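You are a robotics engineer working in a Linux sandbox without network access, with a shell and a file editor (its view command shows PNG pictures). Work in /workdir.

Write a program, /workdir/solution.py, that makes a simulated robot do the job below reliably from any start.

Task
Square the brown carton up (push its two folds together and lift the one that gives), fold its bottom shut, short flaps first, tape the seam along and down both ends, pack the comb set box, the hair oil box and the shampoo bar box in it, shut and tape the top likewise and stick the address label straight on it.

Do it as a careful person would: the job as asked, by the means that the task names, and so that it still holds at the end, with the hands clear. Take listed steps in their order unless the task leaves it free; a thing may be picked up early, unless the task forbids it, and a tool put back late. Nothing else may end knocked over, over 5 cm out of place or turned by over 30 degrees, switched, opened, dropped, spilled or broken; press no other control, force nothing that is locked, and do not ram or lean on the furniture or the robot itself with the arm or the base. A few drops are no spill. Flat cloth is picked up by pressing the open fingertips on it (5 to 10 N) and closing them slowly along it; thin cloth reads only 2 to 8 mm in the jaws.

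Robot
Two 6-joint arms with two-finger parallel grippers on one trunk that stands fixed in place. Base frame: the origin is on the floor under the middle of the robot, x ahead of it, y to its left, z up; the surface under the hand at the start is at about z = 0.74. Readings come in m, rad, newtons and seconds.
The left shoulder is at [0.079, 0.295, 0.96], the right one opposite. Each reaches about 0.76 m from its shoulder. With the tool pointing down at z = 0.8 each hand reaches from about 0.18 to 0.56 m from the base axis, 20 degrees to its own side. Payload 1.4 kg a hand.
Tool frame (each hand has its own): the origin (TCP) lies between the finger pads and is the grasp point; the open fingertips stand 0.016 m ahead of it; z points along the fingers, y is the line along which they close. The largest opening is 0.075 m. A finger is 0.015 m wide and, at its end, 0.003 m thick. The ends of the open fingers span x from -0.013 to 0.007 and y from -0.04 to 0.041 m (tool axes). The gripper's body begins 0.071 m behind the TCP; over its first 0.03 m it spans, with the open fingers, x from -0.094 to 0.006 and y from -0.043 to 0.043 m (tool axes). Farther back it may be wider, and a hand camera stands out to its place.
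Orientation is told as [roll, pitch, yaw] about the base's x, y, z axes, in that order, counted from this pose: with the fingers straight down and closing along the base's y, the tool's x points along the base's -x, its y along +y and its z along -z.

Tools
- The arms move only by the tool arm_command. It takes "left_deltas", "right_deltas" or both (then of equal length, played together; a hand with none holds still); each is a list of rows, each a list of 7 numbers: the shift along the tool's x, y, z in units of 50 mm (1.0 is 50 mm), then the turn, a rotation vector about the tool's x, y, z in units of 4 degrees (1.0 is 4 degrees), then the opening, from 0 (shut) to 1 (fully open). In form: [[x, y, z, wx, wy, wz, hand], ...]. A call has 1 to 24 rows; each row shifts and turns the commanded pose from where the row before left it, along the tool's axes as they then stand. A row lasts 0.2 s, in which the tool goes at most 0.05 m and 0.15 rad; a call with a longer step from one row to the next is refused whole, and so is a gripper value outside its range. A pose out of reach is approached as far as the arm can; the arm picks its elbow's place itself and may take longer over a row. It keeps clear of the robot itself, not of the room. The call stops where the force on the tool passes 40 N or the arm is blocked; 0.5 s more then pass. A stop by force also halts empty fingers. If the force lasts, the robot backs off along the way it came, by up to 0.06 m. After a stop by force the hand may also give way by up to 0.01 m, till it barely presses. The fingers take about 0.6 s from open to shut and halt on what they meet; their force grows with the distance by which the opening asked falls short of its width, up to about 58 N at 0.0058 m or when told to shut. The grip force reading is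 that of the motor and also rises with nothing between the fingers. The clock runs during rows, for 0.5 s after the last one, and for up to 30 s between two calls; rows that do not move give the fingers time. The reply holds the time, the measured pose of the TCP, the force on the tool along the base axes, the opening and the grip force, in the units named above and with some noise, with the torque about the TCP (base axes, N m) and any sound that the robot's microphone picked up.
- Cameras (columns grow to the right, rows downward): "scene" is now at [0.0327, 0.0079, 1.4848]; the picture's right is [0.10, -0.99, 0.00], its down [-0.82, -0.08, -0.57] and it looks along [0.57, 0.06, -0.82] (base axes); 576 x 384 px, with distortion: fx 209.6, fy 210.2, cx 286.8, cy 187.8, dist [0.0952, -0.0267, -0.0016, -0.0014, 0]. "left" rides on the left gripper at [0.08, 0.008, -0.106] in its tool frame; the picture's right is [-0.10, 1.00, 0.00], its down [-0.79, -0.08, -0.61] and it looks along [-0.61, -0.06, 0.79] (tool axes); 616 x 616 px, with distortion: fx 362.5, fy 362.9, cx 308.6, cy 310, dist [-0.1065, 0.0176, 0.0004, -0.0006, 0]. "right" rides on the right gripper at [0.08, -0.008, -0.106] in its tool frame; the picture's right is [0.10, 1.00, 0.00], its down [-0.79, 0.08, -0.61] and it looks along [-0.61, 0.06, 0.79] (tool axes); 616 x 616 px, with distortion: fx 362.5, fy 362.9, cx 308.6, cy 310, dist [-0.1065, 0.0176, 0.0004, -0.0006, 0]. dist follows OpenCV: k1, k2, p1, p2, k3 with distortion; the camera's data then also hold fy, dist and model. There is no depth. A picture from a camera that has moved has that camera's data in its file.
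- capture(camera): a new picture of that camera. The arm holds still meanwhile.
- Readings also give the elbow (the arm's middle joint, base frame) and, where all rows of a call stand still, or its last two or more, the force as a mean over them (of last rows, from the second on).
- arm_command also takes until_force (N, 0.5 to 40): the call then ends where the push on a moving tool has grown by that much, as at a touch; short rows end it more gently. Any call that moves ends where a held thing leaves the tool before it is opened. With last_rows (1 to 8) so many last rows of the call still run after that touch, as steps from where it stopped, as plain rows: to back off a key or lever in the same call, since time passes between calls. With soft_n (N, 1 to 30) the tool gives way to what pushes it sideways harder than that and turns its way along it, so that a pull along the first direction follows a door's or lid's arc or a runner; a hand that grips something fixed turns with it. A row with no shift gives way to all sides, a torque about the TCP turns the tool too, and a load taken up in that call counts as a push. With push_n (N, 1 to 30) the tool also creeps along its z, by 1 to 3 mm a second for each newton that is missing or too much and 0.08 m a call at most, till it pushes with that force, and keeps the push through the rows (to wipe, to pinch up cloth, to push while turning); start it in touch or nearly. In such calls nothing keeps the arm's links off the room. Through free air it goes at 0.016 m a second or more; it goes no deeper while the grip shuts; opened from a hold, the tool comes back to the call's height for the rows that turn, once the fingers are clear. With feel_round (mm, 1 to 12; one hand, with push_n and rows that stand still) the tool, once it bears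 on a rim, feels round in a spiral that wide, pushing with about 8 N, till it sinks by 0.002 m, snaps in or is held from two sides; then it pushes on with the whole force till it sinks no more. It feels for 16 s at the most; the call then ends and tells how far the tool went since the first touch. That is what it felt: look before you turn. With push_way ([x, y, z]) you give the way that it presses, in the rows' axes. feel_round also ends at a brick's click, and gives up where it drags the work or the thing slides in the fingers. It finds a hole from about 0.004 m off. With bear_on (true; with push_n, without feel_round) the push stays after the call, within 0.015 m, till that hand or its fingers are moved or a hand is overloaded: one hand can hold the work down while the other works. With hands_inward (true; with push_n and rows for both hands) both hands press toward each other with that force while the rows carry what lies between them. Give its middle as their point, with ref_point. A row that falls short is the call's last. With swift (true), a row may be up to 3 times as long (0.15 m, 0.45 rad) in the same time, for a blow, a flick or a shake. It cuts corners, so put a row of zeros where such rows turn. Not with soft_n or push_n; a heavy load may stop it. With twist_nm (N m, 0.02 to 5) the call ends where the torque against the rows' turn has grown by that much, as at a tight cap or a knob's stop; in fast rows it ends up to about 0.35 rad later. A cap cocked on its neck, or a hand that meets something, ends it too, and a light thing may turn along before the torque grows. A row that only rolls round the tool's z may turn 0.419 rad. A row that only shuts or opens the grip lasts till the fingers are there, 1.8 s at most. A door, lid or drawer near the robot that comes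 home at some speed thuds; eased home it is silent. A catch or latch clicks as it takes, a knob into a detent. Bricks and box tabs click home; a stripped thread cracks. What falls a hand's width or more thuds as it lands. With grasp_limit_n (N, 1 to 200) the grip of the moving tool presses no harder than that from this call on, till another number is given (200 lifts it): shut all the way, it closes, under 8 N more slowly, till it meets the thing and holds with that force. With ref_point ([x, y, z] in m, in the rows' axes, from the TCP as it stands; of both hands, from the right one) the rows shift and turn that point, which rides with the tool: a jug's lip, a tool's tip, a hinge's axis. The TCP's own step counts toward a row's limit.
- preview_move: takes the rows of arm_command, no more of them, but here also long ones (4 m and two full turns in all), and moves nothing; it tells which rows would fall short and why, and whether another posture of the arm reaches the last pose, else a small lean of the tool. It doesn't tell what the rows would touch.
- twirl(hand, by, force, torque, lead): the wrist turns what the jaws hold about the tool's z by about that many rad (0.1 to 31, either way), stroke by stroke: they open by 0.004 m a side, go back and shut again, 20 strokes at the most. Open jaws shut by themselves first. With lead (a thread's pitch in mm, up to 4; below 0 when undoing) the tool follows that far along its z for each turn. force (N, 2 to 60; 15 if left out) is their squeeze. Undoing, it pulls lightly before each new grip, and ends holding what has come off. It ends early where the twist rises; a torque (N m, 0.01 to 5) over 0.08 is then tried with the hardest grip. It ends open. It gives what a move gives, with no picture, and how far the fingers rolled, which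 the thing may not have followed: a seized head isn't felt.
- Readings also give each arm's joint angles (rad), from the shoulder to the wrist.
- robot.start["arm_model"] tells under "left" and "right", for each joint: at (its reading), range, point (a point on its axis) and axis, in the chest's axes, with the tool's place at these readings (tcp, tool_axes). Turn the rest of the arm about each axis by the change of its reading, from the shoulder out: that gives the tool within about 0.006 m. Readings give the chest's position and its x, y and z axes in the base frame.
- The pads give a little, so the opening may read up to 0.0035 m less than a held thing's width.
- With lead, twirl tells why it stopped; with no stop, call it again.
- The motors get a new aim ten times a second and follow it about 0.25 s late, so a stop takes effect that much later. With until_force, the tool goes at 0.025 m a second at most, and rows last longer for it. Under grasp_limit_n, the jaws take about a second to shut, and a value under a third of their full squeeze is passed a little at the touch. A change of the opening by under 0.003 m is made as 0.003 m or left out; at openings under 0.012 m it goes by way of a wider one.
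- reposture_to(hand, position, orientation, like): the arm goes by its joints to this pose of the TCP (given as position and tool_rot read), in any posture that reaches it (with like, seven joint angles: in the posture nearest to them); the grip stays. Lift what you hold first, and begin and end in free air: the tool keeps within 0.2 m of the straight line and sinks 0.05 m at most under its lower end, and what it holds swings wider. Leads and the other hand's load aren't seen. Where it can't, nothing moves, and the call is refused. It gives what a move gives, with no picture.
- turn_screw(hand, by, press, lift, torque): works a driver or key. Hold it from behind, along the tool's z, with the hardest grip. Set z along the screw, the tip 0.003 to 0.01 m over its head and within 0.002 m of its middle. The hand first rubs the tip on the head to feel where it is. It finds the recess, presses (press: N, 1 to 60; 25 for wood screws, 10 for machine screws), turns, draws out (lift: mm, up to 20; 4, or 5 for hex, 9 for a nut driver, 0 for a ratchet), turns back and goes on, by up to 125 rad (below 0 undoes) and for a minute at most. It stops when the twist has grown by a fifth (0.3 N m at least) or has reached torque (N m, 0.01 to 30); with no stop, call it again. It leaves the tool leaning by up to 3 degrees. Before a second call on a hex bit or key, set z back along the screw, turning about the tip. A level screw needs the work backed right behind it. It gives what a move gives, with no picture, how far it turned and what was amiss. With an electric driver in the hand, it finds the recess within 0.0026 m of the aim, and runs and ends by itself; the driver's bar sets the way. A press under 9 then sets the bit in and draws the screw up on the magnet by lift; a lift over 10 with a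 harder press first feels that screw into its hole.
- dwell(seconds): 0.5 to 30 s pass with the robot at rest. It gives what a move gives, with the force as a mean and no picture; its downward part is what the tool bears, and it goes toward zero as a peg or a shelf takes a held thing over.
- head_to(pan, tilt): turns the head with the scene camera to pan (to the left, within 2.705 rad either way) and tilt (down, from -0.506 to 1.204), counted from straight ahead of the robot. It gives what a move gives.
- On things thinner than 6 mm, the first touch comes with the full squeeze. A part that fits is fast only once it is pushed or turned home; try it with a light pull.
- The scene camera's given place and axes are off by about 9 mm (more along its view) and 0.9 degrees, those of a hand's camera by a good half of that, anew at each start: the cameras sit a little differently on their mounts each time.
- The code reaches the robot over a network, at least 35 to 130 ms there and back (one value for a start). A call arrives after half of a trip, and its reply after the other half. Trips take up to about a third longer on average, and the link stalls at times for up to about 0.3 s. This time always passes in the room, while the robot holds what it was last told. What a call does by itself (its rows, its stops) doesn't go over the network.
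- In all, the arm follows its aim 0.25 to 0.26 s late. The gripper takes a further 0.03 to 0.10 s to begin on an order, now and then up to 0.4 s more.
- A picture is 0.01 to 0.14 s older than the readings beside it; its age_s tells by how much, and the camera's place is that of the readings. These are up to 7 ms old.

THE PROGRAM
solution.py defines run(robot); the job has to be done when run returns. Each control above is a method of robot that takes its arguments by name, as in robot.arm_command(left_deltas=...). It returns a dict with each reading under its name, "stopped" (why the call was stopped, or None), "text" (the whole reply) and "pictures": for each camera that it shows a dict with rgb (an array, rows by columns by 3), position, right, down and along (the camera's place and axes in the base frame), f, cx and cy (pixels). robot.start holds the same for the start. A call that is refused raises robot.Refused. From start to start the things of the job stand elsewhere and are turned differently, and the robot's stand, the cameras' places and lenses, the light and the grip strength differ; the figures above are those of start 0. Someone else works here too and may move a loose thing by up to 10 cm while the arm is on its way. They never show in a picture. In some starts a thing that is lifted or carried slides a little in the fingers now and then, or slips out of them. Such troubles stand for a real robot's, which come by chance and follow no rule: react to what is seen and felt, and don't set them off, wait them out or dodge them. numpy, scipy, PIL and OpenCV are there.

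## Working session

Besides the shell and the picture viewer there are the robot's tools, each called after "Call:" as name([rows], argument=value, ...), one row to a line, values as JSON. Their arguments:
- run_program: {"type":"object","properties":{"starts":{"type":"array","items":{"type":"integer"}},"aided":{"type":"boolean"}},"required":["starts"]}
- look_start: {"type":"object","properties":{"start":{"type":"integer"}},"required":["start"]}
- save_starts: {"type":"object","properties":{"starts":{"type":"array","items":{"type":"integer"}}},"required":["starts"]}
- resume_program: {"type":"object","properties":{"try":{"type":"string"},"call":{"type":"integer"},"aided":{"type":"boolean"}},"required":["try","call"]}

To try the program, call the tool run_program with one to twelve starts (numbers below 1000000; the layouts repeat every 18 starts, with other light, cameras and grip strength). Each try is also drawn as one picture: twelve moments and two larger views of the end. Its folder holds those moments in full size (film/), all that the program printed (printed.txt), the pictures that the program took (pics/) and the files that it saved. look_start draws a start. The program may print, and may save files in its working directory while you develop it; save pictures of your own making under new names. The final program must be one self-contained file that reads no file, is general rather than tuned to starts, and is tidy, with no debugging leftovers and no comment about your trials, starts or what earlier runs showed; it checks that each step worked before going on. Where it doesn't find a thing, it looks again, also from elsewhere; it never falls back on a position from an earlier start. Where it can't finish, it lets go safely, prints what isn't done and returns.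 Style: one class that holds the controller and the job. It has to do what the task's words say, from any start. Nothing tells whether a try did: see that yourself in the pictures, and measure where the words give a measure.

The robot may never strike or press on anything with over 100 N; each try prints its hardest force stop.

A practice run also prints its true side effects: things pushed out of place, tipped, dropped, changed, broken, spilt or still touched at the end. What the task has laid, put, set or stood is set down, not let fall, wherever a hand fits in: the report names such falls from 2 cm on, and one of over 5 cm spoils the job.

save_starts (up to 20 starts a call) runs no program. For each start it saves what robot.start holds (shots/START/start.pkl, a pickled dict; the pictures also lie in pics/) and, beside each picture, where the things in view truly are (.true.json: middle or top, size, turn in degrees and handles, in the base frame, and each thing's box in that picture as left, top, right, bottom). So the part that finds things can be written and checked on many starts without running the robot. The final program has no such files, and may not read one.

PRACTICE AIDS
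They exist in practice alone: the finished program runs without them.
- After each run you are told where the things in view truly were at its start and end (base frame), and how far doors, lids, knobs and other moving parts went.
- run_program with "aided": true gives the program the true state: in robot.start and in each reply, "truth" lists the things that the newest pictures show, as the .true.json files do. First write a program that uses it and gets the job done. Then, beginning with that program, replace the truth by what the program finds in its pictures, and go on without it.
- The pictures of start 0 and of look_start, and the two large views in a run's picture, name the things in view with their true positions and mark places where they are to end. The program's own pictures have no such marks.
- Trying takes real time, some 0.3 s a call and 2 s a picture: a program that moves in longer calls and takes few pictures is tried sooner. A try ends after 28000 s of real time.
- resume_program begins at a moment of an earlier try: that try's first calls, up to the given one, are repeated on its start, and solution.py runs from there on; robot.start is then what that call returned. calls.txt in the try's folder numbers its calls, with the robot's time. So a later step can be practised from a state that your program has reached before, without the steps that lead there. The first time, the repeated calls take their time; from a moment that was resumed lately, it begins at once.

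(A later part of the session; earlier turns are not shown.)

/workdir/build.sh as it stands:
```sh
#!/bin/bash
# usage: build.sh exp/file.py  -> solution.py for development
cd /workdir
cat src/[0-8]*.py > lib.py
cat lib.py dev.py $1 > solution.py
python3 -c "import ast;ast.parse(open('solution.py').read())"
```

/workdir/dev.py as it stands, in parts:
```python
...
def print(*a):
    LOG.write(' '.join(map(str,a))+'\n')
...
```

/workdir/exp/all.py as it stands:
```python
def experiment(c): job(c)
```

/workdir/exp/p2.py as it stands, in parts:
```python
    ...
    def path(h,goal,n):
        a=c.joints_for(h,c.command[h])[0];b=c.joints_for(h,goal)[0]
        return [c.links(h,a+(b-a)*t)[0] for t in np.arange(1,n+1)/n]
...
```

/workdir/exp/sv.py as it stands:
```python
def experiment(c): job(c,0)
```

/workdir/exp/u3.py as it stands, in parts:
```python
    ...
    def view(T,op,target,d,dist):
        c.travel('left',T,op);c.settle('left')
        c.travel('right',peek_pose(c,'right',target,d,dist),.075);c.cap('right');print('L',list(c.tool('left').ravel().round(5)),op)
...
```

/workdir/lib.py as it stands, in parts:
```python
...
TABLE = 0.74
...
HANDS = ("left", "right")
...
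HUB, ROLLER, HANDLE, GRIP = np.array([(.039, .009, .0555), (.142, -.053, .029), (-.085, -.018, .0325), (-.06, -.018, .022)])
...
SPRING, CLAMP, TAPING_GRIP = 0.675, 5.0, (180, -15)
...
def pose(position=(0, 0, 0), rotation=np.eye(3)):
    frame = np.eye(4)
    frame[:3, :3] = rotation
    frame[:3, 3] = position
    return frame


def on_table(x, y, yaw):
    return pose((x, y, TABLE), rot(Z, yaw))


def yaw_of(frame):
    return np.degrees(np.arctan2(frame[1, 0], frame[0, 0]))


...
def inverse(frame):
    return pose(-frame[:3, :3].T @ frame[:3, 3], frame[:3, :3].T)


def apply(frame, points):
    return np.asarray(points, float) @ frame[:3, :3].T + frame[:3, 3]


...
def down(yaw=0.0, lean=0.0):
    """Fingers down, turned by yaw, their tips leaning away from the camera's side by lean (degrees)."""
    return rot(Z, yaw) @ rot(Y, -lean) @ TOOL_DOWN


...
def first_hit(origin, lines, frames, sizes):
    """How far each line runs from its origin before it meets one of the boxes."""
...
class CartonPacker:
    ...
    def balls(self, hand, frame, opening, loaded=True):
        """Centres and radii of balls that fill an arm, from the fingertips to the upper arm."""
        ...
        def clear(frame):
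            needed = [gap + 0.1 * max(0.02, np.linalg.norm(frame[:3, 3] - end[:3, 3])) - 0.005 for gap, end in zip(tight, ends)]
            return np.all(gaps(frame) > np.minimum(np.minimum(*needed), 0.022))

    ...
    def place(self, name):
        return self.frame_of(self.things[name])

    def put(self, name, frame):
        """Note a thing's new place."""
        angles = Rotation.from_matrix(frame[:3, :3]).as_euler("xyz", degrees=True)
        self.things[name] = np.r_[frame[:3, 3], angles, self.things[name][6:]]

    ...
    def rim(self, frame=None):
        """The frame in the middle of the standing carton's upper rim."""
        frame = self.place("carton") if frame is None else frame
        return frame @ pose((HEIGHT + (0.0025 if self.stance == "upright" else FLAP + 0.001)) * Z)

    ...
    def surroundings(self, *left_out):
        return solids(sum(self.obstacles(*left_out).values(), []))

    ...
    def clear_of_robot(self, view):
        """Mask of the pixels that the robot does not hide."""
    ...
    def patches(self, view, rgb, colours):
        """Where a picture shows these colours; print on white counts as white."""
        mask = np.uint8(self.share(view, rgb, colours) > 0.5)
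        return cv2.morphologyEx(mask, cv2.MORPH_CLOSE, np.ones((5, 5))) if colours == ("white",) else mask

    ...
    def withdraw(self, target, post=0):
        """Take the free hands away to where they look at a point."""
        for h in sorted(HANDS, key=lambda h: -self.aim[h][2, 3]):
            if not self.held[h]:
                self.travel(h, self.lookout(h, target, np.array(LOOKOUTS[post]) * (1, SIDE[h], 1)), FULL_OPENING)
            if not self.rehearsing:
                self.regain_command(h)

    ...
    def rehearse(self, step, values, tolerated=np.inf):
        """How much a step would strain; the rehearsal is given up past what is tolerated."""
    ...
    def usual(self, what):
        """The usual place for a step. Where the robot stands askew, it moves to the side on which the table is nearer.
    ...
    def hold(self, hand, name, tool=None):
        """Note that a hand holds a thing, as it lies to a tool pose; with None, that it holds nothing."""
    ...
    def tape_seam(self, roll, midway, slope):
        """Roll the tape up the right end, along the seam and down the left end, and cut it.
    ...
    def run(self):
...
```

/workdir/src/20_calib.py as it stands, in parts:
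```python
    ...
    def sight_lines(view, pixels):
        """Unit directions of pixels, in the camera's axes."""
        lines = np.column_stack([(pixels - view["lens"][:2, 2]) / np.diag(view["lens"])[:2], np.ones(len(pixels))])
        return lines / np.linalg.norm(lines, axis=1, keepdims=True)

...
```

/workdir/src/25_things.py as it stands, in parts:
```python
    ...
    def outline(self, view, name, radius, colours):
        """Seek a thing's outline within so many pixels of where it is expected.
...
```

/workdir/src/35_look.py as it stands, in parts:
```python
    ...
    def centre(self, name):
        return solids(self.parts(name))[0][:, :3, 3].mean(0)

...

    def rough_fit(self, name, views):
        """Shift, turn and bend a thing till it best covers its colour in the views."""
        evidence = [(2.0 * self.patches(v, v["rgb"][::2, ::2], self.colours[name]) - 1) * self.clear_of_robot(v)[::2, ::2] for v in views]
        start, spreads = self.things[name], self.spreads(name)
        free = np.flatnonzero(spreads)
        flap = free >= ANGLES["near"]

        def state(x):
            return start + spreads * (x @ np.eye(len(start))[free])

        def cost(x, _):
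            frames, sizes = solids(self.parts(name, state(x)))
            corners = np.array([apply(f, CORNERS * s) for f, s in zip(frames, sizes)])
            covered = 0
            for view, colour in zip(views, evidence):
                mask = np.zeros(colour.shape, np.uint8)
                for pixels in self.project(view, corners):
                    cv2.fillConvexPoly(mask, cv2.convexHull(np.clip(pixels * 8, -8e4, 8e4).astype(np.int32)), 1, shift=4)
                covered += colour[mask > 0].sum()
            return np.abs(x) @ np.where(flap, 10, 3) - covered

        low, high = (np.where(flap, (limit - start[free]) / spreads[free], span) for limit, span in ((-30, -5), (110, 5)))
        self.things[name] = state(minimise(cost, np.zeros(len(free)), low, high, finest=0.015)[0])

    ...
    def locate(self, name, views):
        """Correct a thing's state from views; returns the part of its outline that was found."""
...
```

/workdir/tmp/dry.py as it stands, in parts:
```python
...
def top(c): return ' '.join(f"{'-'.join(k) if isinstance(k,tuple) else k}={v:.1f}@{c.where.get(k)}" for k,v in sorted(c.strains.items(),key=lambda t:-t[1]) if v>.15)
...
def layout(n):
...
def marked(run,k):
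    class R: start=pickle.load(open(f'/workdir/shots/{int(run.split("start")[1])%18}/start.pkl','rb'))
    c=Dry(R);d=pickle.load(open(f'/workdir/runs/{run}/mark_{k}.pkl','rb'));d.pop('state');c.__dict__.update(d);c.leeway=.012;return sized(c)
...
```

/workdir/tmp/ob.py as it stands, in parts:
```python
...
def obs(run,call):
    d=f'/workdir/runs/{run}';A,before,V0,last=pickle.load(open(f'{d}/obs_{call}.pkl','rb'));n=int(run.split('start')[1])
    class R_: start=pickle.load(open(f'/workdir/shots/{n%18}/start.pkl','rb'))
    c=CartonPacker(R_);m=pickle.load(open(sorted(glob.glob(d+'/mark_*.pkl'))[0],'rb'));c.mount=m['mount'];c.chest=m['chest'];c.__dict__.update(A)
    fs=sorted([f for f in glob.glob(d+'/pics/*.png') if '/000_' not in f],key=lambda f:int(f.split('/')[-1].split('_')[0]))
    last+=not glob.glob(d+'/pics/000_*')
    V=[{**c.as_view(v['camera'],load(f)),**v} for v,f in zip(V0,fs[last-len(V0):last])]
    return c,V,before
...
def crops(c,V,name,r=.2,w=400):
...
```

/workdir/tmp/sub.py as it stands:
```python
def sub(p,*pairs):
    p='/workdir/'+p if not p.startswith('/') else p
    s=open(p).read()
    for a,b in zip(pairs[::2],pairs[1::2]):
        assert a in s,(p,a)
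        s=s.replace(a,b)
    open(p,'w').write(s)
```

```bash
cd /workdir && cat > tmp/t23.py <<'EOF'
import sys;sys.path.insert(0,'/workdir/tmp');sys.argv=['x']
from ob import *
c,V,before=obs('101_start161',784)
c.things['shampoo bar box']=before if not isinstance(before,(tuple,dict)) else c.things['shampoo bar box']
print(before)
print([c.outline(v,'shampoo bar box',4,c.colours['shampoo bar box'])[0] for v in V])
crops(c,V,'shampoo bar box',.15)
EOF
python3 tmp/t23.py; cat src/25_things.py
```

```text
[  0.5719  -0.1325   0.756    0.       0.     -56.6595   0.054    0.078    0.032 ]
[np.int64(45), 0, np.int64(11)]

    # ------------------------------------------------------------------ things

    # A thing's state is its position, its roll, pitch and yaw. A box's goes on with its size; the carton's with the
    # angle of its corners and those of its four upper flaps. The carton's frame lies on the table, under the middle
    # of what it rests on.

    @staticmethod
    def frame_of(state):
        return pose(state[:3], rot(Z, state[5]) @ rot(Y, state[4]) @ rot(X, state[3]))

    def place(self, name):
        return self.frame_of(self.things[name])

    def put(self, name, frame):
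        """Note a thing's new place."""
        angles = Rotation.from_matrix(frame[:3, :3]).as_euler("xyz", degrees=True)
        self.things[name] = np.r_[frame[:3, 3], angles, self.things[name][6:]]

    def size(self, name):
        """A box's width, length and height, as it lies."""
        return self.things[name][6:] if name in BOXES else np.zeros(3)

    def bend(self, **angles):
        """Note new angles of the carton's corners and flaps."""
        self.things["carton"] = self.things["carton"].copy()
        for name, angle in angles.items():
            self.things["carton"][ANGLES[name]] = angle

    def angle(self, name):
        return self.things["carton"][ANGLES[name]]

    def rim(self, frame=None):
        """The frame in the middle of the standing carton's upper rim."""
        frame = self.place("carton") if frame is None else frame
        return frame @ pose((HEIGHT + (0.0025 if self.stance == "upright" else FLAP + 0.001)) * Z)

    def carton_parts(self, corner, flaps):
        across = WIDTH * (rot(Z, corner) @ -Y)
        corners = [sx * across / 2 + sy * LENGTH / 2 * Y for sx, sy in ((-1, -1), (-1, 1), (1, 1), (1, -1), (-1, -1))]
        middle = {"lying": pose((0, across[1] / 2, BOARD + across[0] / 2), rot(Y, -90)),
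                  "upside down": pose((HEIGHT / 2 + 0.0015 + FLAP) * Z), "upright": pose((HEIGHT / 2 + 0.003) * Z),
                  "on its side": pose((FLAP / 2 - 0.001, 0, 0.0865), rot(Y, -90))}[self.stance]
        parts = []
        for i, (a, b) in enumerate(zip(corners, corners[1:])):
            span, along = np.linalg.norm(b - a), unit(b - a)
            inward = np.cross(along, Z)
            wall = middle @ pose((a + b - inward * BOARD) / 2, np.column_stack([inward, along, Z]))
            hinge = HEIGHT / 2 + (0.0015, -0.0025)[i % 2]
            parts.append((wall, (0.003, span + BOARD, 2 * hinge)))
            parts.append((wall @ pose(hinge * Z, rot(Y, flaps[i])) @ pose(FLAP / 2 * Z), (0.003, span - BOARD, FLAP)))
            if self.stance in ("lying", "upside down"):
                parts.append((wall @ pose(-(hinge + FLAP / 2) * Z), (0.003, span - BOARD, FLAP)))
        return parts + [(middle @ pose(-HEIGHT / 2 * Z), (WIDTH, LENGTH, 0.003))] * (self.stance == "on its side")

    def parts(self, name, state=None, whole=False):
        """The boxes of a thing that have its colour; with `whole`, the others too."""
        state = self.things[name] if state is None else state
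        if name == "carton":
            parts = self.carton_parts(state[6], state[7:])
        elif name == "gun":
            across, thick = (.106, .054) if whole else (.0725, .001)
            parts = [(pose(HUB - thick / 2 * Z, rot(Z, a)), (across, across / 5, thick)) for a in np.arange(8) * 22.5]
            if abs(state[3]) > 90 and not whole:
                # From below, the gun's plate hides most of its hub.
                parts = [(pose((HUB[0], HUB[1] + y, 0.003)), (2 * np.sqrt(.037 ** 2 - y ** 2), .009, .001)) for y in (.014, .023, .032)]
            parts += [(pose((.12, -.04, .027)), (.07, .05, .054))] * whole + [(pose(HANDLE), (.128, .019, .03))]
        elif name == "label":
            parts = [(pose(), LABEL)]
        else:
            parts = [(pose(), state[6:])]
        frame = self.frame_of(state)
        return [(frame @ local, size) for local, size in parts]

    def obstacles(self, *left_out):
        """The boxes of everything known that no hand holds, by name."""
        return {n: [self.fixtures[n]] if n in self.fixtures else self.parts(n, whole=True)
                for n in [*self.fixtures, *self.things] if n not in (*left_out, *self.held.values())}

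    def surroundings(self, *left_out):
        return solids(sum(self.obstacles(*left_out).values(), []))

    # ------------------------------------------------------------------ seeing

    @staticmethod
    def chroma(rgb):
        light = np.log(np.maximum(rgb.astype(np.float32), 0) + 4)
        return light[..., ::2] - light[..., 1:2]

    def balance(self, views):
        """Find each camera's cast, from where greys, the table and the carton lie among its colours."""
        casts = np.stack(np.meshgrid(np.arange(-12, 25), np.arange(-36, -3), indexing="ij"), -1).reshape(-1, 2)
        for camera in CAMERAS:
            rgb = np.vstack([cv2.blur(v["rgb"], (3, 3))[::3, ::3].reshape(-1, 3) for v in views if v["camera"] == camera])
            counts = np.histogram2d(*self.chroma(rgb[rgb[:, 1] > 45]).T, 200, [(-1.005, 0.995)] * 2)[0]
            density = np.log(cv2.GaussianBlur(counts, (0, 0), 1.5) + 1)
            spots = [casts + 100 + np.round(np.array(COLOURS[c][0]) * 100).astype(int) for c in ("grey", "table", "brown")]
            self.table_colour[camera] = casts[np.argmax(sum(density[tuple(s.T)] for s in spots))] / 100

    def share(self, view, rgb, colours):
        """How much nearer (0 to 1) pixel values are to these colours than to any other."""
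        if colours == ("white",):
            if "white" not in view:
                sample = view["rgb"][::4, ::4]
                table = sample[self.share(view, sample, ("table",)) > 0.7, 1]
                view["white"] = 0.75 * np.percentile(table, 70) if len(table) > 50 else 90
            return np.minimum(self.share(view, rgb, ("grey",)), np.clip(0.5 + 1.5 * (rgb[..., 1] / view["white"] - 1), 0, 1))
        chroma = self.chroma(rgb) - self.table_colour[view["camera"]].astype(np.float32)
        if colours == ("brown",):
            # The carton's dark inside, lit by its own walls, is more strongly coloured.
            chroma *= np.clip(rgb[..., 1:2] / np.float32(42), 0.6, 1)
        nearest = [np.inf, np.inf]
        for colour, samples in COLOURS.items():
            for u, v in samples:
                distance = np.hypot(chroma[..., 0] - u, chroma[..., 1] - v)
                nearest[colour in colours] = np.minimum(nearest[colour in colours], distance)
        return nearest[0] / (nearest[0] + nearest[1])

    def clear_of_robot(self, view):
        """Mask of the pixels that the robot does not hide."""
        if "clear" not in view:
            rim = np.vstack([np.linspace(a, b, 20) for a, b in itertools.combinations(CORNERS[1::2], 2)])
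            groups = [rim * TRUNK[1] + TRUNK[0]]
            for h, (q, width) in view["arms"].items():
                centres, radii = self.balls(h, self.true_pose(h, q), width, loaded=False)
                shells = centres[:, None] + (radii[:, None, None] + 0.002) * np.vstack([CORNERS * 1.3, np.eye(3), -np.eye(3)])
                members = [range(8), range(8, 16), range(16, 20), [18, 20, 21], [19, 22, 23, 24, 25],
                           range(25, 31), range(30, 34)]
                if view["camera"] == h:
                    del members[3]
                groups += [shells[list(m)].reshape(-1, 3) for m in members]
            view["clear"] = view["valid"].copy()
            for points in groups:
                ahead = points[apply(inverse(view["frame"]), points)[:, 2] > 0.02]
                if len(ahead) > 2:
                    cv2.fillConvexPoly(view["clear"], cv2.convexHull(self.project(view, ahead).astype(np.int32)), 0)
        return view["clear"]

    def sample(self, view, pixels):
        """Values at a grid of pixels, and which of them show something besides the robot."""
        pixels = np.clip(pixels, -9, 2000).astype(np.float32)
        rgb = cv2.remap(view["rgb"].astype(np.float32), pixels, None, cv2.INTER_LINEAR)
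        return rgb, cv2.remap(self.clear_of_robot(view), pixels, None, cv2.INTER_NEAREST) > 0

    @staticmethod
    def grid(xs, ys, height):
        return np.stack(np.meshgrid(np.arange(*xs, CELL), np.arange(*ys, CELL), height, indexing="ij"), -1)[:, :, 0]

    def patches(self, view, rgb, colours):
        """Where a picture shows these colours; print on white counts as white."""
        mask = np.uint8(self.share(view, rgb, colours) > 0.5)
        return cv2.morphologyEx(mask, cv2.MORPH_CLOSE, np.ones((5, 5))) if colours == ("white",) else mask

    def top_view(self, views, colours, height):
        """A map of one height: from +1 where all views show these colours to -1 where none does."""
        grid = self.grid(*MAP, height)
        hits, seen = np.zeros((2,) + grid.shape[:2], np.float32)
        for view in views:
            rgb, clear = self.sample(view, self.project(view, grid))
            hits += clear * self.patches(view, rgb, colours)
            seen += clear
        return (2 * hits - seen) / (seen + 0.2)

    def best_match(self, evidence, template, turns):
        """Score, x, y and yaw at which a square template fits a map best."""
        best, middle = (-np.inf,), (len(template) - 1) / 2
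        for yaw in turns:
            turn = cv2.getRotationMatrix2D((middle, middle), float(yaw), 1)
            score = cv2.filter2D(evidence, -1, cv2.warpAffine(template.astype(np.float32), turn, template.shape),
                                 borderType=cv2.BORDER_CONSTANT)
            i, j = np.unravel_index(score.argmax(), score.shape)
            best = max(best, (score[i, j] / np.abs(template).sum(), MAP[0][0] + i * CELL, MAP[1][0] + j * CELL, yaw))
        return best

    def search(self, name, views, turns):
        """Move a thing's state to where its footprint best covers its colour, at any of these yaws."""
        state = self.things[name] * np.r_[0, 0, 1, 1, 1, 0, np.ones(len(self.things[name]) - 6)]
        frames, sizes = solids(self.parts(name, state))
        top = np.max(frames[:, 2, 3] + np.sum(np.abs(frames[:, 2, :3]) * sizes, 1) / 2)
        reach = (np.max(np.linalg.norm(frames[:, :2, 3], axis=1) + np.linalg.norm(sizes, axis=1) / 2) // CELL + 5) * CELL
        cells = self.grid((-reach, reach + CELL / 2), (-reach, reach + CELL / 2), 2.0)
        lines = unit((0.002, 0.002, -1)) * np.ones((cells[..., 0].size, 1))
        inside = binary_fill_holes(np.isfinite(first_hit(cells.reshape(-1, 3), lines, frames, sizes + 0.002)).reshape(cells.shape[:2]))
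        template = 1.7 * inside - 0.7 * binary_dilation(inside, iterations=4)
        evidence = self.top_view(views, self.colours[name], top - 0.002)
        taken = distances(self.grid(*MAP, TABLE + 0.02).reshape(-1, 3), *self.surroundings(name, *self.fixtures)).min(1, initial=1) < 0.004
        evidence[taken.reshape(evidence.shape)] = -0.3
        state[[0, 1, 5]] = self.best_match(evidence, template, turns)[1:]
        self.things[name] = state

    def outline(self, view, name, radius, colours):
        """Seek a thing's outline within so many pixels of where it is expected.

        Returns how many points of it are in sight and, for those found, their part, place, normal and pixel.
        """
        frames, sizes = solids(self.parts(name))
        part, local, along = edge_points(sizes, 0.014 if name == "carton" else 0.008)
        origin, axes = view["frame"][:3, 3], view["frame"][:3, :3]
        points = placed(frames[part], local)
        pixels = self.project(view, points)
        tangent = self.project(view, placed(frames[part], local + 0.004 * along)) - pixels
        normals = tangent[:, ::-1] * (1, -1) / (np.linalg.norm(tangent, axis=1, keepdims=True) + 1e-9)
        covered = [np.isfinite(first_hit(origin, self.sight_lines(view, pixels + s * normals) @ axes.T, frames, sizes)) for s in (-0.3, 0.3)]
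        normals[covered[1]] *= -1
        keep = np.flatnonzero((covered[0] != covered[1]) & (np.linalg.norm(tangent, axis=1) > 0.4)
                              & np.all((pixels > 0) & (pixels < view["rgb"].shape[1::-1]), axis=1))
        hidden = first_hit(origin, self.sight_lines(view, pixels[keep]) @ axes.T, *self.surroundings(name))
        keep = keep[hidden > np.linalg.norm(points[keep] - origin, axis=1) - 0.012]
        if len(keep) == 0:
            return 0, keep, local[keep], normals[keep], pixels[keep]
        offsets = np.arange(-radius - 4, radius + 4.1, 0.5)
        rgb, clear = self.sample(view, pixels[keep, None] + offsets[:, None] * normals[keep, None])
        total = np.cumsum(np.clip(2 * self.share(view, cv2.blur(rgb, (2, 1)), colours) - 0.5, 0, 1), axis=1)
        drop = (2 * total[:, 8:-8] - total[:, :-16] - total[:, 16:]) / 8
        best = np.argmax(drop - 0.25 * (offsets[8:-8] / radius) ** 2, axis=1)
        rows = np.arange(len(keep))
        slope = np.sum((rgb[:, 2:] - rgb[:, :-2]) ** 2, axis=2)
        near = best[:, None] + 7 + np.arange(-3, 4)
        weights = slope[rows[:, None], near] ** 2 + 1e-9
        offset = np.sum(offsets[near + 1] * weights, axis=1) / weights.sum(1)
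        in_sight = clear[:, 2 * radius:2 * radius + 17].all(1)
        found = clear[rows[:, None], best[:, None] + np.arange(17)].all(1) & (drop[rows, best] > 0.4)
        keep = keep[found]
        return in_sight.sum(), part[keep], local[keep], normals[keep], pixels[keep] + offset[found, None] * normals[keep]

    def fit(self, spreads, views, radii=(12, 8, 4, 3), cameras=False):
        """Fit things to their outlines; `spreads` tells for each how far each number of its state may be off.

        With `cameras`, the robot's errors are fitted too. Returns for each thing the part of its outline that was
        found where it now belongs, and how many points that are.
        """
        prior = {n: self.things[n] for n in spreads}
        free = {n: np.flatnonzero(spreads[n]) for n in spreads}
        cuts = np.cumsum([len(f) for f in free.values()])
        x = np.r_[np.zeros(cuts[-1]), np.concatenate([self.errors[c] for c in CAMERAS]) / ERROR_SPREAD if cameras else []]

        def states(x):
            changed = {n: prior[n].copy() for n in spreads}
            for n, change in zip(spreads, np.split(x, cuts)):
                changed[n][free[n]] += change * np.array(spreads[n])[free[n]]
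            return changed

        def misses(x):
            frames = {n: solids(self.parts(n, state))[0] for n, state in states(x).items()}
            errors = self.split_errors(x[cuts[-1]:]) if cameras else None
            eyes = [self.camera_frame(v, errors) if cameras else v["frame"] for v in views]
            return np.concatenate([np.sum((self.project(views[i], placed(frames[n][part], local), eyes[i]) - pixels) * normals, 1)
                                   for i, n, _, part, local, normals, pixels in sights])

        def residuals(x):
            return np.r_[misses(x) * trust / 2, x[:cuts[-1]], self.error_prior(x[cuts[-1]:]) if cameras else []]

        for radius in radii:
            sights = [(i, n, *self.outline(v, n, radius, self.colours[n])) for i, v in enumerate(views) for n in spreads]
            for scale in (radius / 2, radius / 5):
                trust = 1 / np.sqrt(1 + (misses(x) / scale) ** 2) ** 1.5
                x = x + newton_step(residuals, x)
            self.things.update(states(x))
            if cameras:
                self.adopt_errors(x[cuts[-1]:], views)
        agree = np.abs(misses(x)) < 2
        owner = np.repeat([s[1] for s in sights], [len(s[3]) for s in sights])
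        return {n: (agree[owner == n].sum() / (1 + sum(s[2] for s in sights if s[1] == n)), agree[owner == n].sum()) for n in spreads}
```

View /workdir/tmp/m.png

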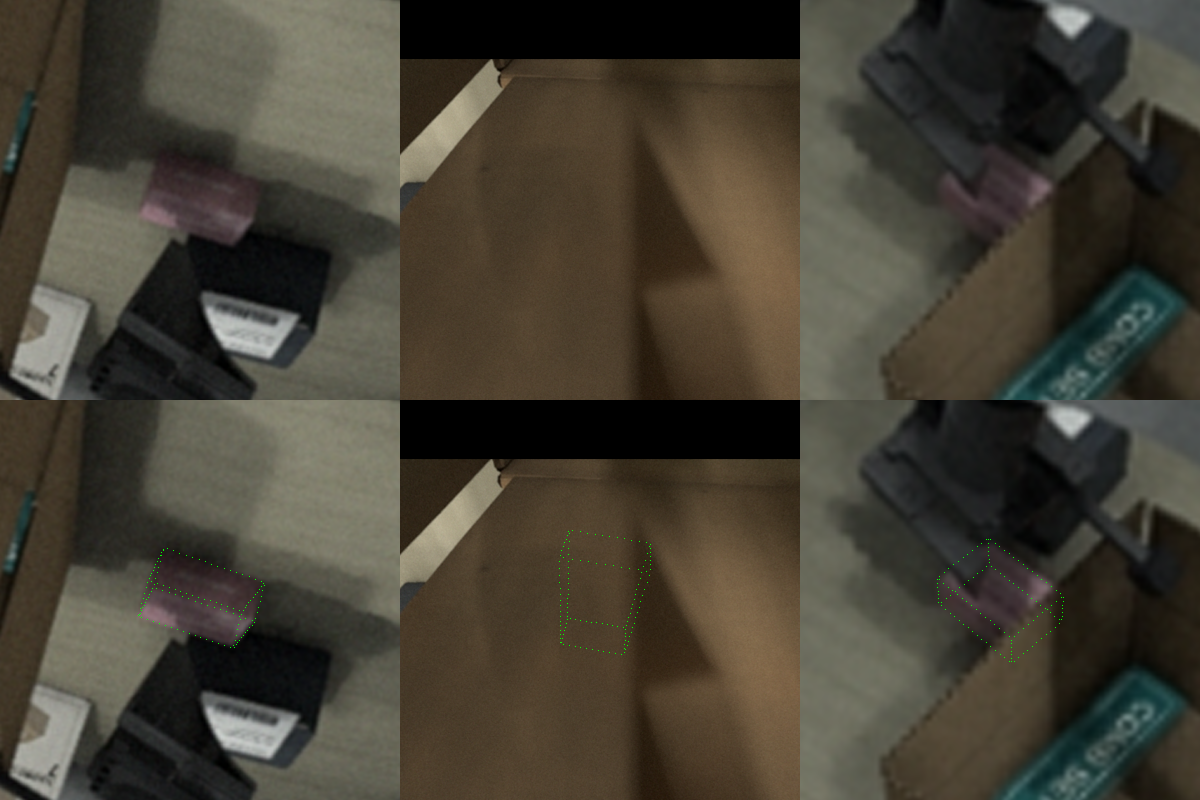

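```bash
cd /workdir && cat > tmp/e1.py <<'EOF'
import sys;sys.path.insert(0,'/workdir/tmp')
from sub import sub
sub('src/35_look.py','''    def rough_fit(self, name, views):
        """Shift, turn and bend a thing till it best covers its colour in the views."""
        evidence = [(2.0 * self.patches(v, v["rgb"][::2, ::2], self.colours[name]) - 1) * self.clear_of_robot(v)[::2, ::2] for v in views]
''','''    def evidence(self, view, name):
        """At half size: +1 where a view shows a thing's colours, -1 where it does not and 0 where the thing would be hidden."""
        (height, width), origin = view["valid"].shape, view["frame"][:3, 3]
        lines = self.sight_lines(view, np.mgrid[4:width:8, 4:height:8].T.reshape(-1, 2).astype(float)) @ view["frame"][:3, :3].T
        ranges = first_hit(origin, lines, *self.surroundings(name, *self.fixtures)).reshape(height // 8, -1)
        free = np.kron(ranges > np.linalg.norm(self.centre(name) - origin) - 0.08, np.ones((4, 4)))
        return (2.0 * self.patches(view, view["rgb"][::2, ::2], self.colours[name]) - 1) * self.clear_of_robot(view)[::2, ::2] * free

    def rough_fit(self, name, views):
        """Shift, turn and bend a thing till it best covers its colour in the views."""
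        evidence = [self.evidence(view, name) for view in views]
''')
EOF
python3 tmp/e1.py; ./build.sh exp/all.py; grep -n "def sight_lines" -A12 src/20_calib.py; grep -n "def as_view" -A16 src/20_calib.py; cat > tmp/t23.py <<'EOF'
import sys;sys.path.insert(0,'/workdir/tmp');sys.argv=['x']
from ob import *
for call in (784,810):
  c,V,before=obs('101_start161',call)
  c.things['shampoo bar box']=before
  print(c.locate('shampoo bar box',V),c.things['shampoo bar box'])
EOF
python3 tmp/t23.py; cat > tmp/prof.py <<'EOF'
import sys;sys.path.insert(0,'/workdir/tmp');sys.argv=['x']
from dry import *
import cProfile,pstats
c=marked('101_start179',10);c.put('carton',on_table(.393,-.162,33.3))
def armed(**v):
    c.hold("right", "gun", c.place("gun") @ pose(GRIP, down(*TAPING_GRIP)));c.tape_seam(6.5,**v)
def f():
    for i in range(10): r=c.rehearse(armed,dict(midway=-.045,slope=89),1e9)
    print(r,c.strains)
t=time.time();f();print(time.time()-t)
cProfile.run('f()','/tmp/p');pstats.Stats('/tmp/p').sort_stats('cumtime').print_stats(28)
EOF
python3 tmp/prof.py | cut -c1-150
```

```text
41:    def sight_lines(view, pixels):
42-        """Unit directions of pixels, in the camera's axes."""
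43-        lines = np.column_stack([(pixels - view["lens"][:2, 2]) / np.diag(view["lens"])[:2], np.ones(len(pixels))])
44-        return lines / np.linalg.norm(lines, axis=1, keepdims=True)
45-
46-    # ------------------------------------------------------------------ self-calibration
47-
48-    @staticmethod
49-    def split_errors(scaled):
50-        return dict(zip(CAMERAS, np.split(scaled * ERROR_SPREAD, [15, 30])))
51-
52-    def error_prior(self, scaled):
53-        """Residuals that keep the errors likely, and the hands about where they are read."""
14:    def as_view(self, camera, picture):
15-        """A picture without its distortion, with the camera's place and the arms' postures."""
16-        lens = np.array([[picture["f"], 0, picture["cx"]], [0, picture.get("fy", picture["f"]), picture["cy"]], [0, 0, 1]])
17-        rgb = np.asarray(picture["rgb"], np.uint8)
18-        maps = cv2.initUndistortRectifyMap(lens, np.array(picture.get("dist", np.zeros(5)), float), None, lens,
19-                                           rgb.shape[1::-1], cv2.CV_32FC1)
20-        view = {"camera": camera, "lens": lens, "given": self.given_frame(picture),
21-                "rgb": cv2.remap(rgb, *maps, cv2.INTER_CUBIC),
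22-                "valid": cv2.remap(np.ones(rgb.shape[:2], np.uint8), *maps, cv2.INTER_NEAREST),
23-                "arms": {h: (self.joints_for(h, self.reading(h))[0], self.width(h)) for h in HANDS}}
24-        if camera in HANDS:
25-            view["q"] = self.joints_for(camera, view["given"] @ inverse(self.mount[camera]))[0]
26-        view["frame"] = self.camera_frame(view, self.errors)
27-        return view
28-
29-    def camera_frame(self, view, errors):
30-        camera, error = view["camera"], errors[view["camera"]]
0.9344262295081968 [  0.5707  -0.1333   0.756    0.       0.     -53.4996   0.054    0.078    0.032 ]
0.8983050847457628 [  0.5713  -0.1324   0.756    0.       0.     -54.6621   0.054    0.078    0.032 ]
16.925974635120365 {('left', 'reach'): 15.970481709413386, 'arms': 0.9553139639945837, ('left', 'body'): 0, ('left', 'feeder'): 0, ('left', 'table'): 
0.8515570163726807
16.925974635120365 {('left', 'reach'): 15.970481709413386, 'arms': 0.9553139639945837, ('left', 'body'): 0, ('left', 'feeder'): 0, ('left', 'table'): 
Tue Dec 29 00:12:16 2026    /tmp/p

         1072965 function calls in 1.248 seconds

   Ordered by: cumulative time
   List reduced from 181 to 28 due to restriction <28>

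   ncalls  tottime  percall  cumtime  percall filename:lineno(function)
        1    0.000    0.000    1.248    1.248 {built-in method builtins.exec}
        1    0.000    0.000    1.248    1.248 <string>:1(<module>)
        1    0.000    0.000    1.248    1.248 /workdir/tmp/prof.py:7(f)
       10    0.000    0.000    1.248    0.125 /workdir/lib.py:1243(rehearse)
       10    0.000    0.000    1.248    0.125 /workdir/tmp/prof.py:5(armed)
       10    0.002    0.000    1.246    0.125 /workdir/lib.py:1752(tape_seam)
      280    0.012    0.000    1.152    0.004 /workdir/lib.py:408(move)
      310    0.028    0.000    1.098    0.004 /workdir/lib.py:1194(judge)
     1140    0.029    0.000    0.326    0.000 /workdir/lib.py:345(balls)
       40    0.000    0.000    0.306    0.008 /workdir/lib.py:1769(lead)
       40    0.001    0.000    0.305    0.008 /workdir/lib.py:486(follow)
      560    0.003    0.000    0.226    0.000 /workdir/lib.py:357(body_gap)
     2170    0.101    0.000    0.202    0.000 /workdir/lib.py:277(links)
      310    0.003    0.000    0.197    0.001 /workdir/lib.py:787(obstacles)
      620    0.005    0.000    0.194    0.000 /workdir/lib.py:768(parts)
      880    0.004    0.000    0.183    0.000 /workdir/lib.py:314(torques)
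      310    0.033    0.000    0.161    0.001 /workdir/lib.py:750(carton_parts)
      440    0.002    0.000    0.129    0.000 /workdir/lib.py:328(motor_angles)
     2140    0.071    0.000    0.121    0.000 /workdir/lib.py:291(joints_for)
     3850    0.050    0.000    0.119    0.000 /workdir/lib.py:175(distances)
    18460    0.105    0.000    0.105    0.000 {Rodrigues}
     1260    0.018    0.000    0.100    0.000 /workdir/lib.py:362(gap)
      450    0.002    0.000    0.100    0.000 /workdir/lib.py:319(sag)
     5200    0.007    0.000    0.095    0.000 {built-in method builtins.sum}
     2640    0.005    0.000    0.089    0.000 /workdir/lib.py:317(<genexpr>)
      430    0.002    0.000    0.086    0.000 /workdir/lib.py:466(pushing)
```

```bash
cd /workdir && cat > tmp/t24.py <<'EOF'
import sys;sys.path.insert(0,'/workdir/tmp');A=sys.argv[1:];sys.argv=['x']
from dry import *
c=layout(4);c.stance='upside down';c.things['carton']=np.r_[0,0,TABLE,0,0,0,90,45,95,45,95];c.things['gun']=np.r_[.72,-.2,TABLE,0,0,-46]
c.withdraw(np.array([.47,.06,.8]))
def armed(**v):
    c.hold("right", "gun", c.place("gun") @ pose(GRIP, down(*TAPING_GRIP)));c.tape_seam(6.5,**v)
st=c.strain;P=[]
def strain(w,m,cf):
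    if w=='arms':
        b=[c.balls(h,c.aim[h],c.opening[h]) for h in HANDS]
        D=np.linalg.norm(b[0][0][:,None]-b[1][0],axis=2)-b[0][1][:,None]-b[1][1];i,j=np.unravel_index(D.argmin(),D.shape)
        P.append((round(D.min(),3),i,j-len(b[1][0]) if j>21 else j,apply(inverse(c.rim()),b[0][0][i]),apply(inverse(c.rim()),b[1][0][j])))
    st(w,m,cf)
c.strain=strain
for x,y in((.468,.06),(.52,.0),(.42,.11),(.49,.08)):
  for yaw in(35,47,60,72):
    c.put('carton',on_table(x,y,yaw));P.clear();c.where={}
    s=c.rehearse(armed,dict(midway=-.045,slope=89));print(x,y,yaw,round(s,1),top(c),min(P,key=lambda p:p[0]))
EOF
python3 tmp/t24.py | cut -c1-260
```

```text
0.468 0.06 35 274.1 left-reach=222.3@strain+5 right-reach=26.7@strain+5 arms=25.0@strain+5 (-0.053, 30, -16, array([-0.002,  0.243,  0.116]), array([0.   , 0.239, 0.109]))
0.468 0.06 47 16.1 arms=16.0@strain+5 left-reach=0.2@strain+5 (-0.038, 31, -15, array([0.012, 0.304, 0.151]), array([0.   , 0.303, 0.165]))
0.468 0.06 60 3.8 arms=3.8@strain+5 (-0.007, 8, 1, array([0.007, 0.27 , 0.131]), array([0.001, 0.269, 0.129]))
0.468 0.06 72 60.2 right-reach=58.9@strain+5 arms=1.3@strain+5 (0.005, 23, 3, array([-0.021,  0.051,  0.22 ]), array([-0.022,  0.002,  0.224]))
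0.52 0.0 35 1149.6 left-reach=1130.6@strain+5 arms=19.0@strain+5 (-0.043, 31, 5, array([-0.058,  0.342,  0.094]), array([-0.048,  0.337,  0.093]))
0.52 0.0 47 257.4 left-reach=244.2@strain+5 arms=13.2@strain+5 (-0.033, 32, 7, array([-0.008,  0.394,  0.083]), array([-0.03 ,  0.391,  0.09 ]))
0.52 0.0 60 23.2 right-reach=22.0@strain+5 arms=1.2@strain+5 (0.005, 23, 3, array([-0.005,  0.049,  0.221]), array([-0.022,  0.002,  0.224]))
0.52 0.0 72 372.8 right-reach=371.6@strain+5 arms=1.3@strain+5 (0.005, 23, 5, array([-0.024,  0.052,  0.219]), array([-0.048,  0.006,  0.23 ]))
0.42 0.11 35 343.8 right-reach=307.3@strain+5 arms=22.4@strain+5 left-reach=14.1@strain+5 (-0.049, 17, 16, array([-0.052,  0.261,  0.215]), array([-0.077,  0.269,  0.218]))
0.42 0.11 47 24.7 arms=24.7@strain+5 (-0.053, 31, -13, array([-0.   ,  0.273,  0.191]), array([0.   , 0.276, 0.192]))
0.42 0.11 60 14.6 arms=14.6@strain+5 (-0.035, 33, -13, array([0.02 , 0.347, 0.127]), array([0.   , 0.352, 0.126]))
0.42 0.11 72 1.8 arms=1.4@strain+5 right-body=0.4@strain+5 (0.004, 23, 3, array([-0.017,  0.051,  0.22 ]), array([-0.022,  0.002,  0.224]))
0.49 0.08 35 648.5 left-reach=484.1@strain+5 right-reach=139.4@strain+5 arms=25.0@strain+5 (-0.053, 29, -19, array([0.013, 0.215, 0.128]), array([0.002, 0.216, 0.138]))
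0.49 0.08 47 57.3 left-reach=38.1@strain+5 arms=19.1@strain+5 (-0.044, 32, 3, array([-0.027,  0.332,  0.086]), array([-0.022,  0.331,  0.092]))
0.49 0.08 60 12.1 arms=10.2@strain+5 right-reach=1.9@strain+5 (-0.026, 15, -14, array([0.004, 0.26 , 0.233]), array([0.   , 0.256, 0.236]))
0.49 0.08 72 238.3 right-reach=236.8@strain+5 arms=1.5@strain+5 (0.004, 23, 3, array([-0.015,  0.05 ,  0.22 ]), array([-0.022,  0.002,  0.224]))
```

```bash
cd /workdir && grep -E " DO |SEE|Trouble" runs/089_start112/log.txt | cut -c1-250 | head -12; cat src/30_survey.py; python3 - <<'EOF'
import sys;sys.path.insert(0,'/workdir/tmp');sys.argv=['x']
from dry import *
for c in (marked('089_start112',0),layout(4)):
    print(c.table_corner[:2,3],yaw_of(c.table_corner),c.usual('gun'),c.fixtures['cloth 4'][0][:2,3],c.fixtures['cloth 4'][1],c.errors['right'])
EOF
```

```text
  SEE #67 p36 gun q [0.93] [0.744 0.018] 50.1  (no truth)
 DO #67 moved('move_gun', 0, 'then') 0.92 to_x=0.636 to_y=-0.0849 to_yaw=-35.9 tilt=1.84 lean=55 lift_tilt=-24.6 right-tilt=0.5@take_gun+3 right-table=0.2@lay+18 gun-table=0.2@lay+17
  SEE #99 p42 gun q [0.93] [ 0.628 -0.08 ] -36.0  (no truth)
  SEE #105 p45 carton q [0.96] [0.443 0.288] 56.7 [2. 0. 0. 0. 0.] TRUE W=2  off [-2. -0.] -0.3 tilt 0
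 DO #105 turn_flat 0.00 turn=18.3 
  SEE #122 p51 carton q [0.93] [0.488 0.275] 38.1 [2. 0. 0. 0. 0.] TRUE W=2  off [-3. -2.] 0.1 tilt 0
 DO #122 slide_flat 3.27 along=-0.0871 tilt=10.6 lean=32 x=0.474 y=0.226 yaw=16.1 right-gun=2.7@slide_flat+18 carton-gun=0.5@slide_flat+10
  SEE #142 p57 carton q [0.93] [0.479 0.228] 15.5 [2. 0. 0. 0. 0.] TRUE W=2  off [-3. -1.] 0.5 tilt 0
 DO #142 open_up(133,) 89.68 along=-0.09 tilt=25.1 lean=27 pitch=44 swing=0 pin=-0.021 right-reach=87.9@open_up+43 arms=1.8@open_up+33
Trouble in trying to square the carton up: there is no room for it.
  SEE #152 p60 carton q [0.91] [0.478 0.228] 15.4 [2. 0. 0. 0. 0.] TRUE W=2  off [-4. -1.] 0.4 tilt 0
 DO #152 open_up(133,) 85.57 along=-0.09 tilt=25.1 lean=27 pitch=44 swing=0 pin=-0.021 right-reach=83.8@open_up+43 arms=1.8@open_up+33

    # ------------------------------------------------------------------ the room

    def survey(self):
        """Look at the table from all sides, calibrate the robot on those views and find everything."""
        views = []
        for angles in (REST,) + SURVEY + (REST,):
            self.move(**{h: [(f, FULL_OPENING) for f in self.by_joints(h, self.motor_angles(h, self.aim[h]), np.radians(angles))]
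                         for h in HANDS}, speed=1.25)
            views += self.looks(*(CAMERAS if angles in (REST, SURVEY[1], SURVEY[4], SURVEY[8]) else HANDS))
        self.balance(views)
        self.calibrate(views)
        self.things["carton"] = np.r_[0, 0, TABLE, 0, 0, 0, 2, np.zeros(4)]
        self.search("carton", views, range(-88, 90, 4))
        for name, height in [("gun", 0), ("label", 0.075)] + [(n, size[2] / 2) for n, size in BOXES.items()]:
            self.things[name] = np.r_[0, 0, TABLE + height, 0, 0, 0, BOXES.get(name, ())]
            self.search(name, views, self.things["carton"][5] + np.arange(-90, 270 if name == "gun" else 90, 5))
            self.rough_fit(name, views[::3])
        spreads = {n: np.pad(ON_TABLE, (0, len(state) - 6)) for n, state in self.things.items()}
        self.fit(spreads, views, (8, 4))
        self.note_feeder()
        seen = self.fit(spreads, views, (6, 4, 3), cameras=True)
        self.note_feeder()
        self.map_room(views)
        self.last_seen = {name: (self.stance, state) for name, state in self.things.items()}
        for name, (agreement, _) in seen.items():
            if agreement < 0.55:
                self.observe(name)
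        self.note_feeder()

    def note_feeder(self):
        self.fixtures["feeder"] = self.place("label") @ pose(FEEDER[0]), FEEDER[1]

    def map_room(self, views):
        """Find the table's corner by the side wall, and the things that have to be left alone."""
        cells, heading = self.grid(*MAP, TABLE), self.things["carton"][5]
        frames, sizes = self.surroundings()
        taken = distances(cells.reshape(-1, 3), frames, sizes + (0, 0, 0.15)).min(1).reshape(cells.shape[:2]) < 0.015
        table = np.where(taken, 1, self.top_view(views, ("table",), TABLE)).astype(np.float32)
        table[(cells[..., 0] < 0.17) & (np.abs(cells[..., 1]) < 0.44)] = -0.5
        near, bins, best = np.linalg.norm(cells[..., :2], axis=2) < 0.8, np.arange(-1, 1, CELL), (-np.inf,)
        for yaw in np.arange(-25, 26) + np.round(heading):
            local = cells[near] @ rot(Z, yaw)
            sums = np.histogram2d(-local[:, 0], local[:, 1], bins, weights=table[near] - 0.1)[0].cumsum(0).cumsum(1)
            i, j = np.unravel_index(sums.argmax(), sums.shape)
            best = max(best, (sums[i, j], yaw, -bins[i + 1], bins[j + 1]))
        self.table_corner = on_table(0, 0, best[1]) @ pose((*best[2:], 0))
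        self.fixtures["table"] = self.table_corner @ pose((1, -1, -0.1)), (2.02, 2, 0.2)
        self.fixtures["wall"] = self.table_corner @ pose((0, 0.1, 0)), (4, 0.2, 2)

        width, length, lean = LEAFLET
        x, y, _ = np.moveaxis(self.grid(*[(-0.26, 0.261)] * 2, 0), 2, 0)
        sheet = (x > 0) & (x < 0.07) & (np.abs(y) < width / 2)
        template = 2.0 * sheet - ((x > -0.04) & (x < 0.07) & (np.abs(y) < width / 2 + 0.03))
        taken |= np.any(apply(inverse(self.table_corner), cells)[..., :2] * (1, -1) < (0.15, 0), axis=2)
        evidence = np.where(taken, 0, self.top_view(views, ("white",), TABLE) - table + 0.5).astype(np.float32) / 2
        score, *foot = self.best_match(evidence, template, best[1] + np.arange(-30, 31, 2))
        if score > 0.2:
            self.fixtures["leaflet"] = on_table(*foot) @ pose(rotation=rot(Y, lean)) @ pose((0.04, 0, length / 2)), (0.09, width + 0.02, length)

        cloth = (self.top_view(views, ("yellow",), TABLE + 0.015) > 0).astype(np.uint8)
        for contour in cv2.findContours(cloth, cv2.RETR_EXTERNAL, cv2.CHAIN_APPROX_NONE)[0]:
            if cv2.contourArea(contour) * CELL ** 2 > 0.004:
                centre, size, yaw = cv2.minAreaRect(cells[contour[:, 0, 1], contour[:, 0, 0], :2].astype(np.float32))
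                self.fixtures[f"cloth {len(self.fixtures)}"] = on_table(*centre, yaw), (*size, 0.07)
[-0.051  0.492] 45.0 [  0.744  -0.175 -45.   ] [ 0.913 -0.09 ] (0.16324657201766968, 0.19478130340576172, 0.07) [ 0.01  -0.003  0.    -0.025  0.032 -0.007 -0.005 -0.004  0.007  0.002 -0.001  0.003 -0.008 -0.005 -0.005]
[-0.026  0.525] 42.0 [  0.748  -0.201 -48.   ] [ 0.916 -0.098] (0.16486713290214539, 0.20087763667106628, 0.07) [ 0.004 -0.007  0.    -0.023  0.032  0.004 -0.007 -0.001  0.005 -0.002 -0.002  0.006  0.001 -0.003 -0.001]
```

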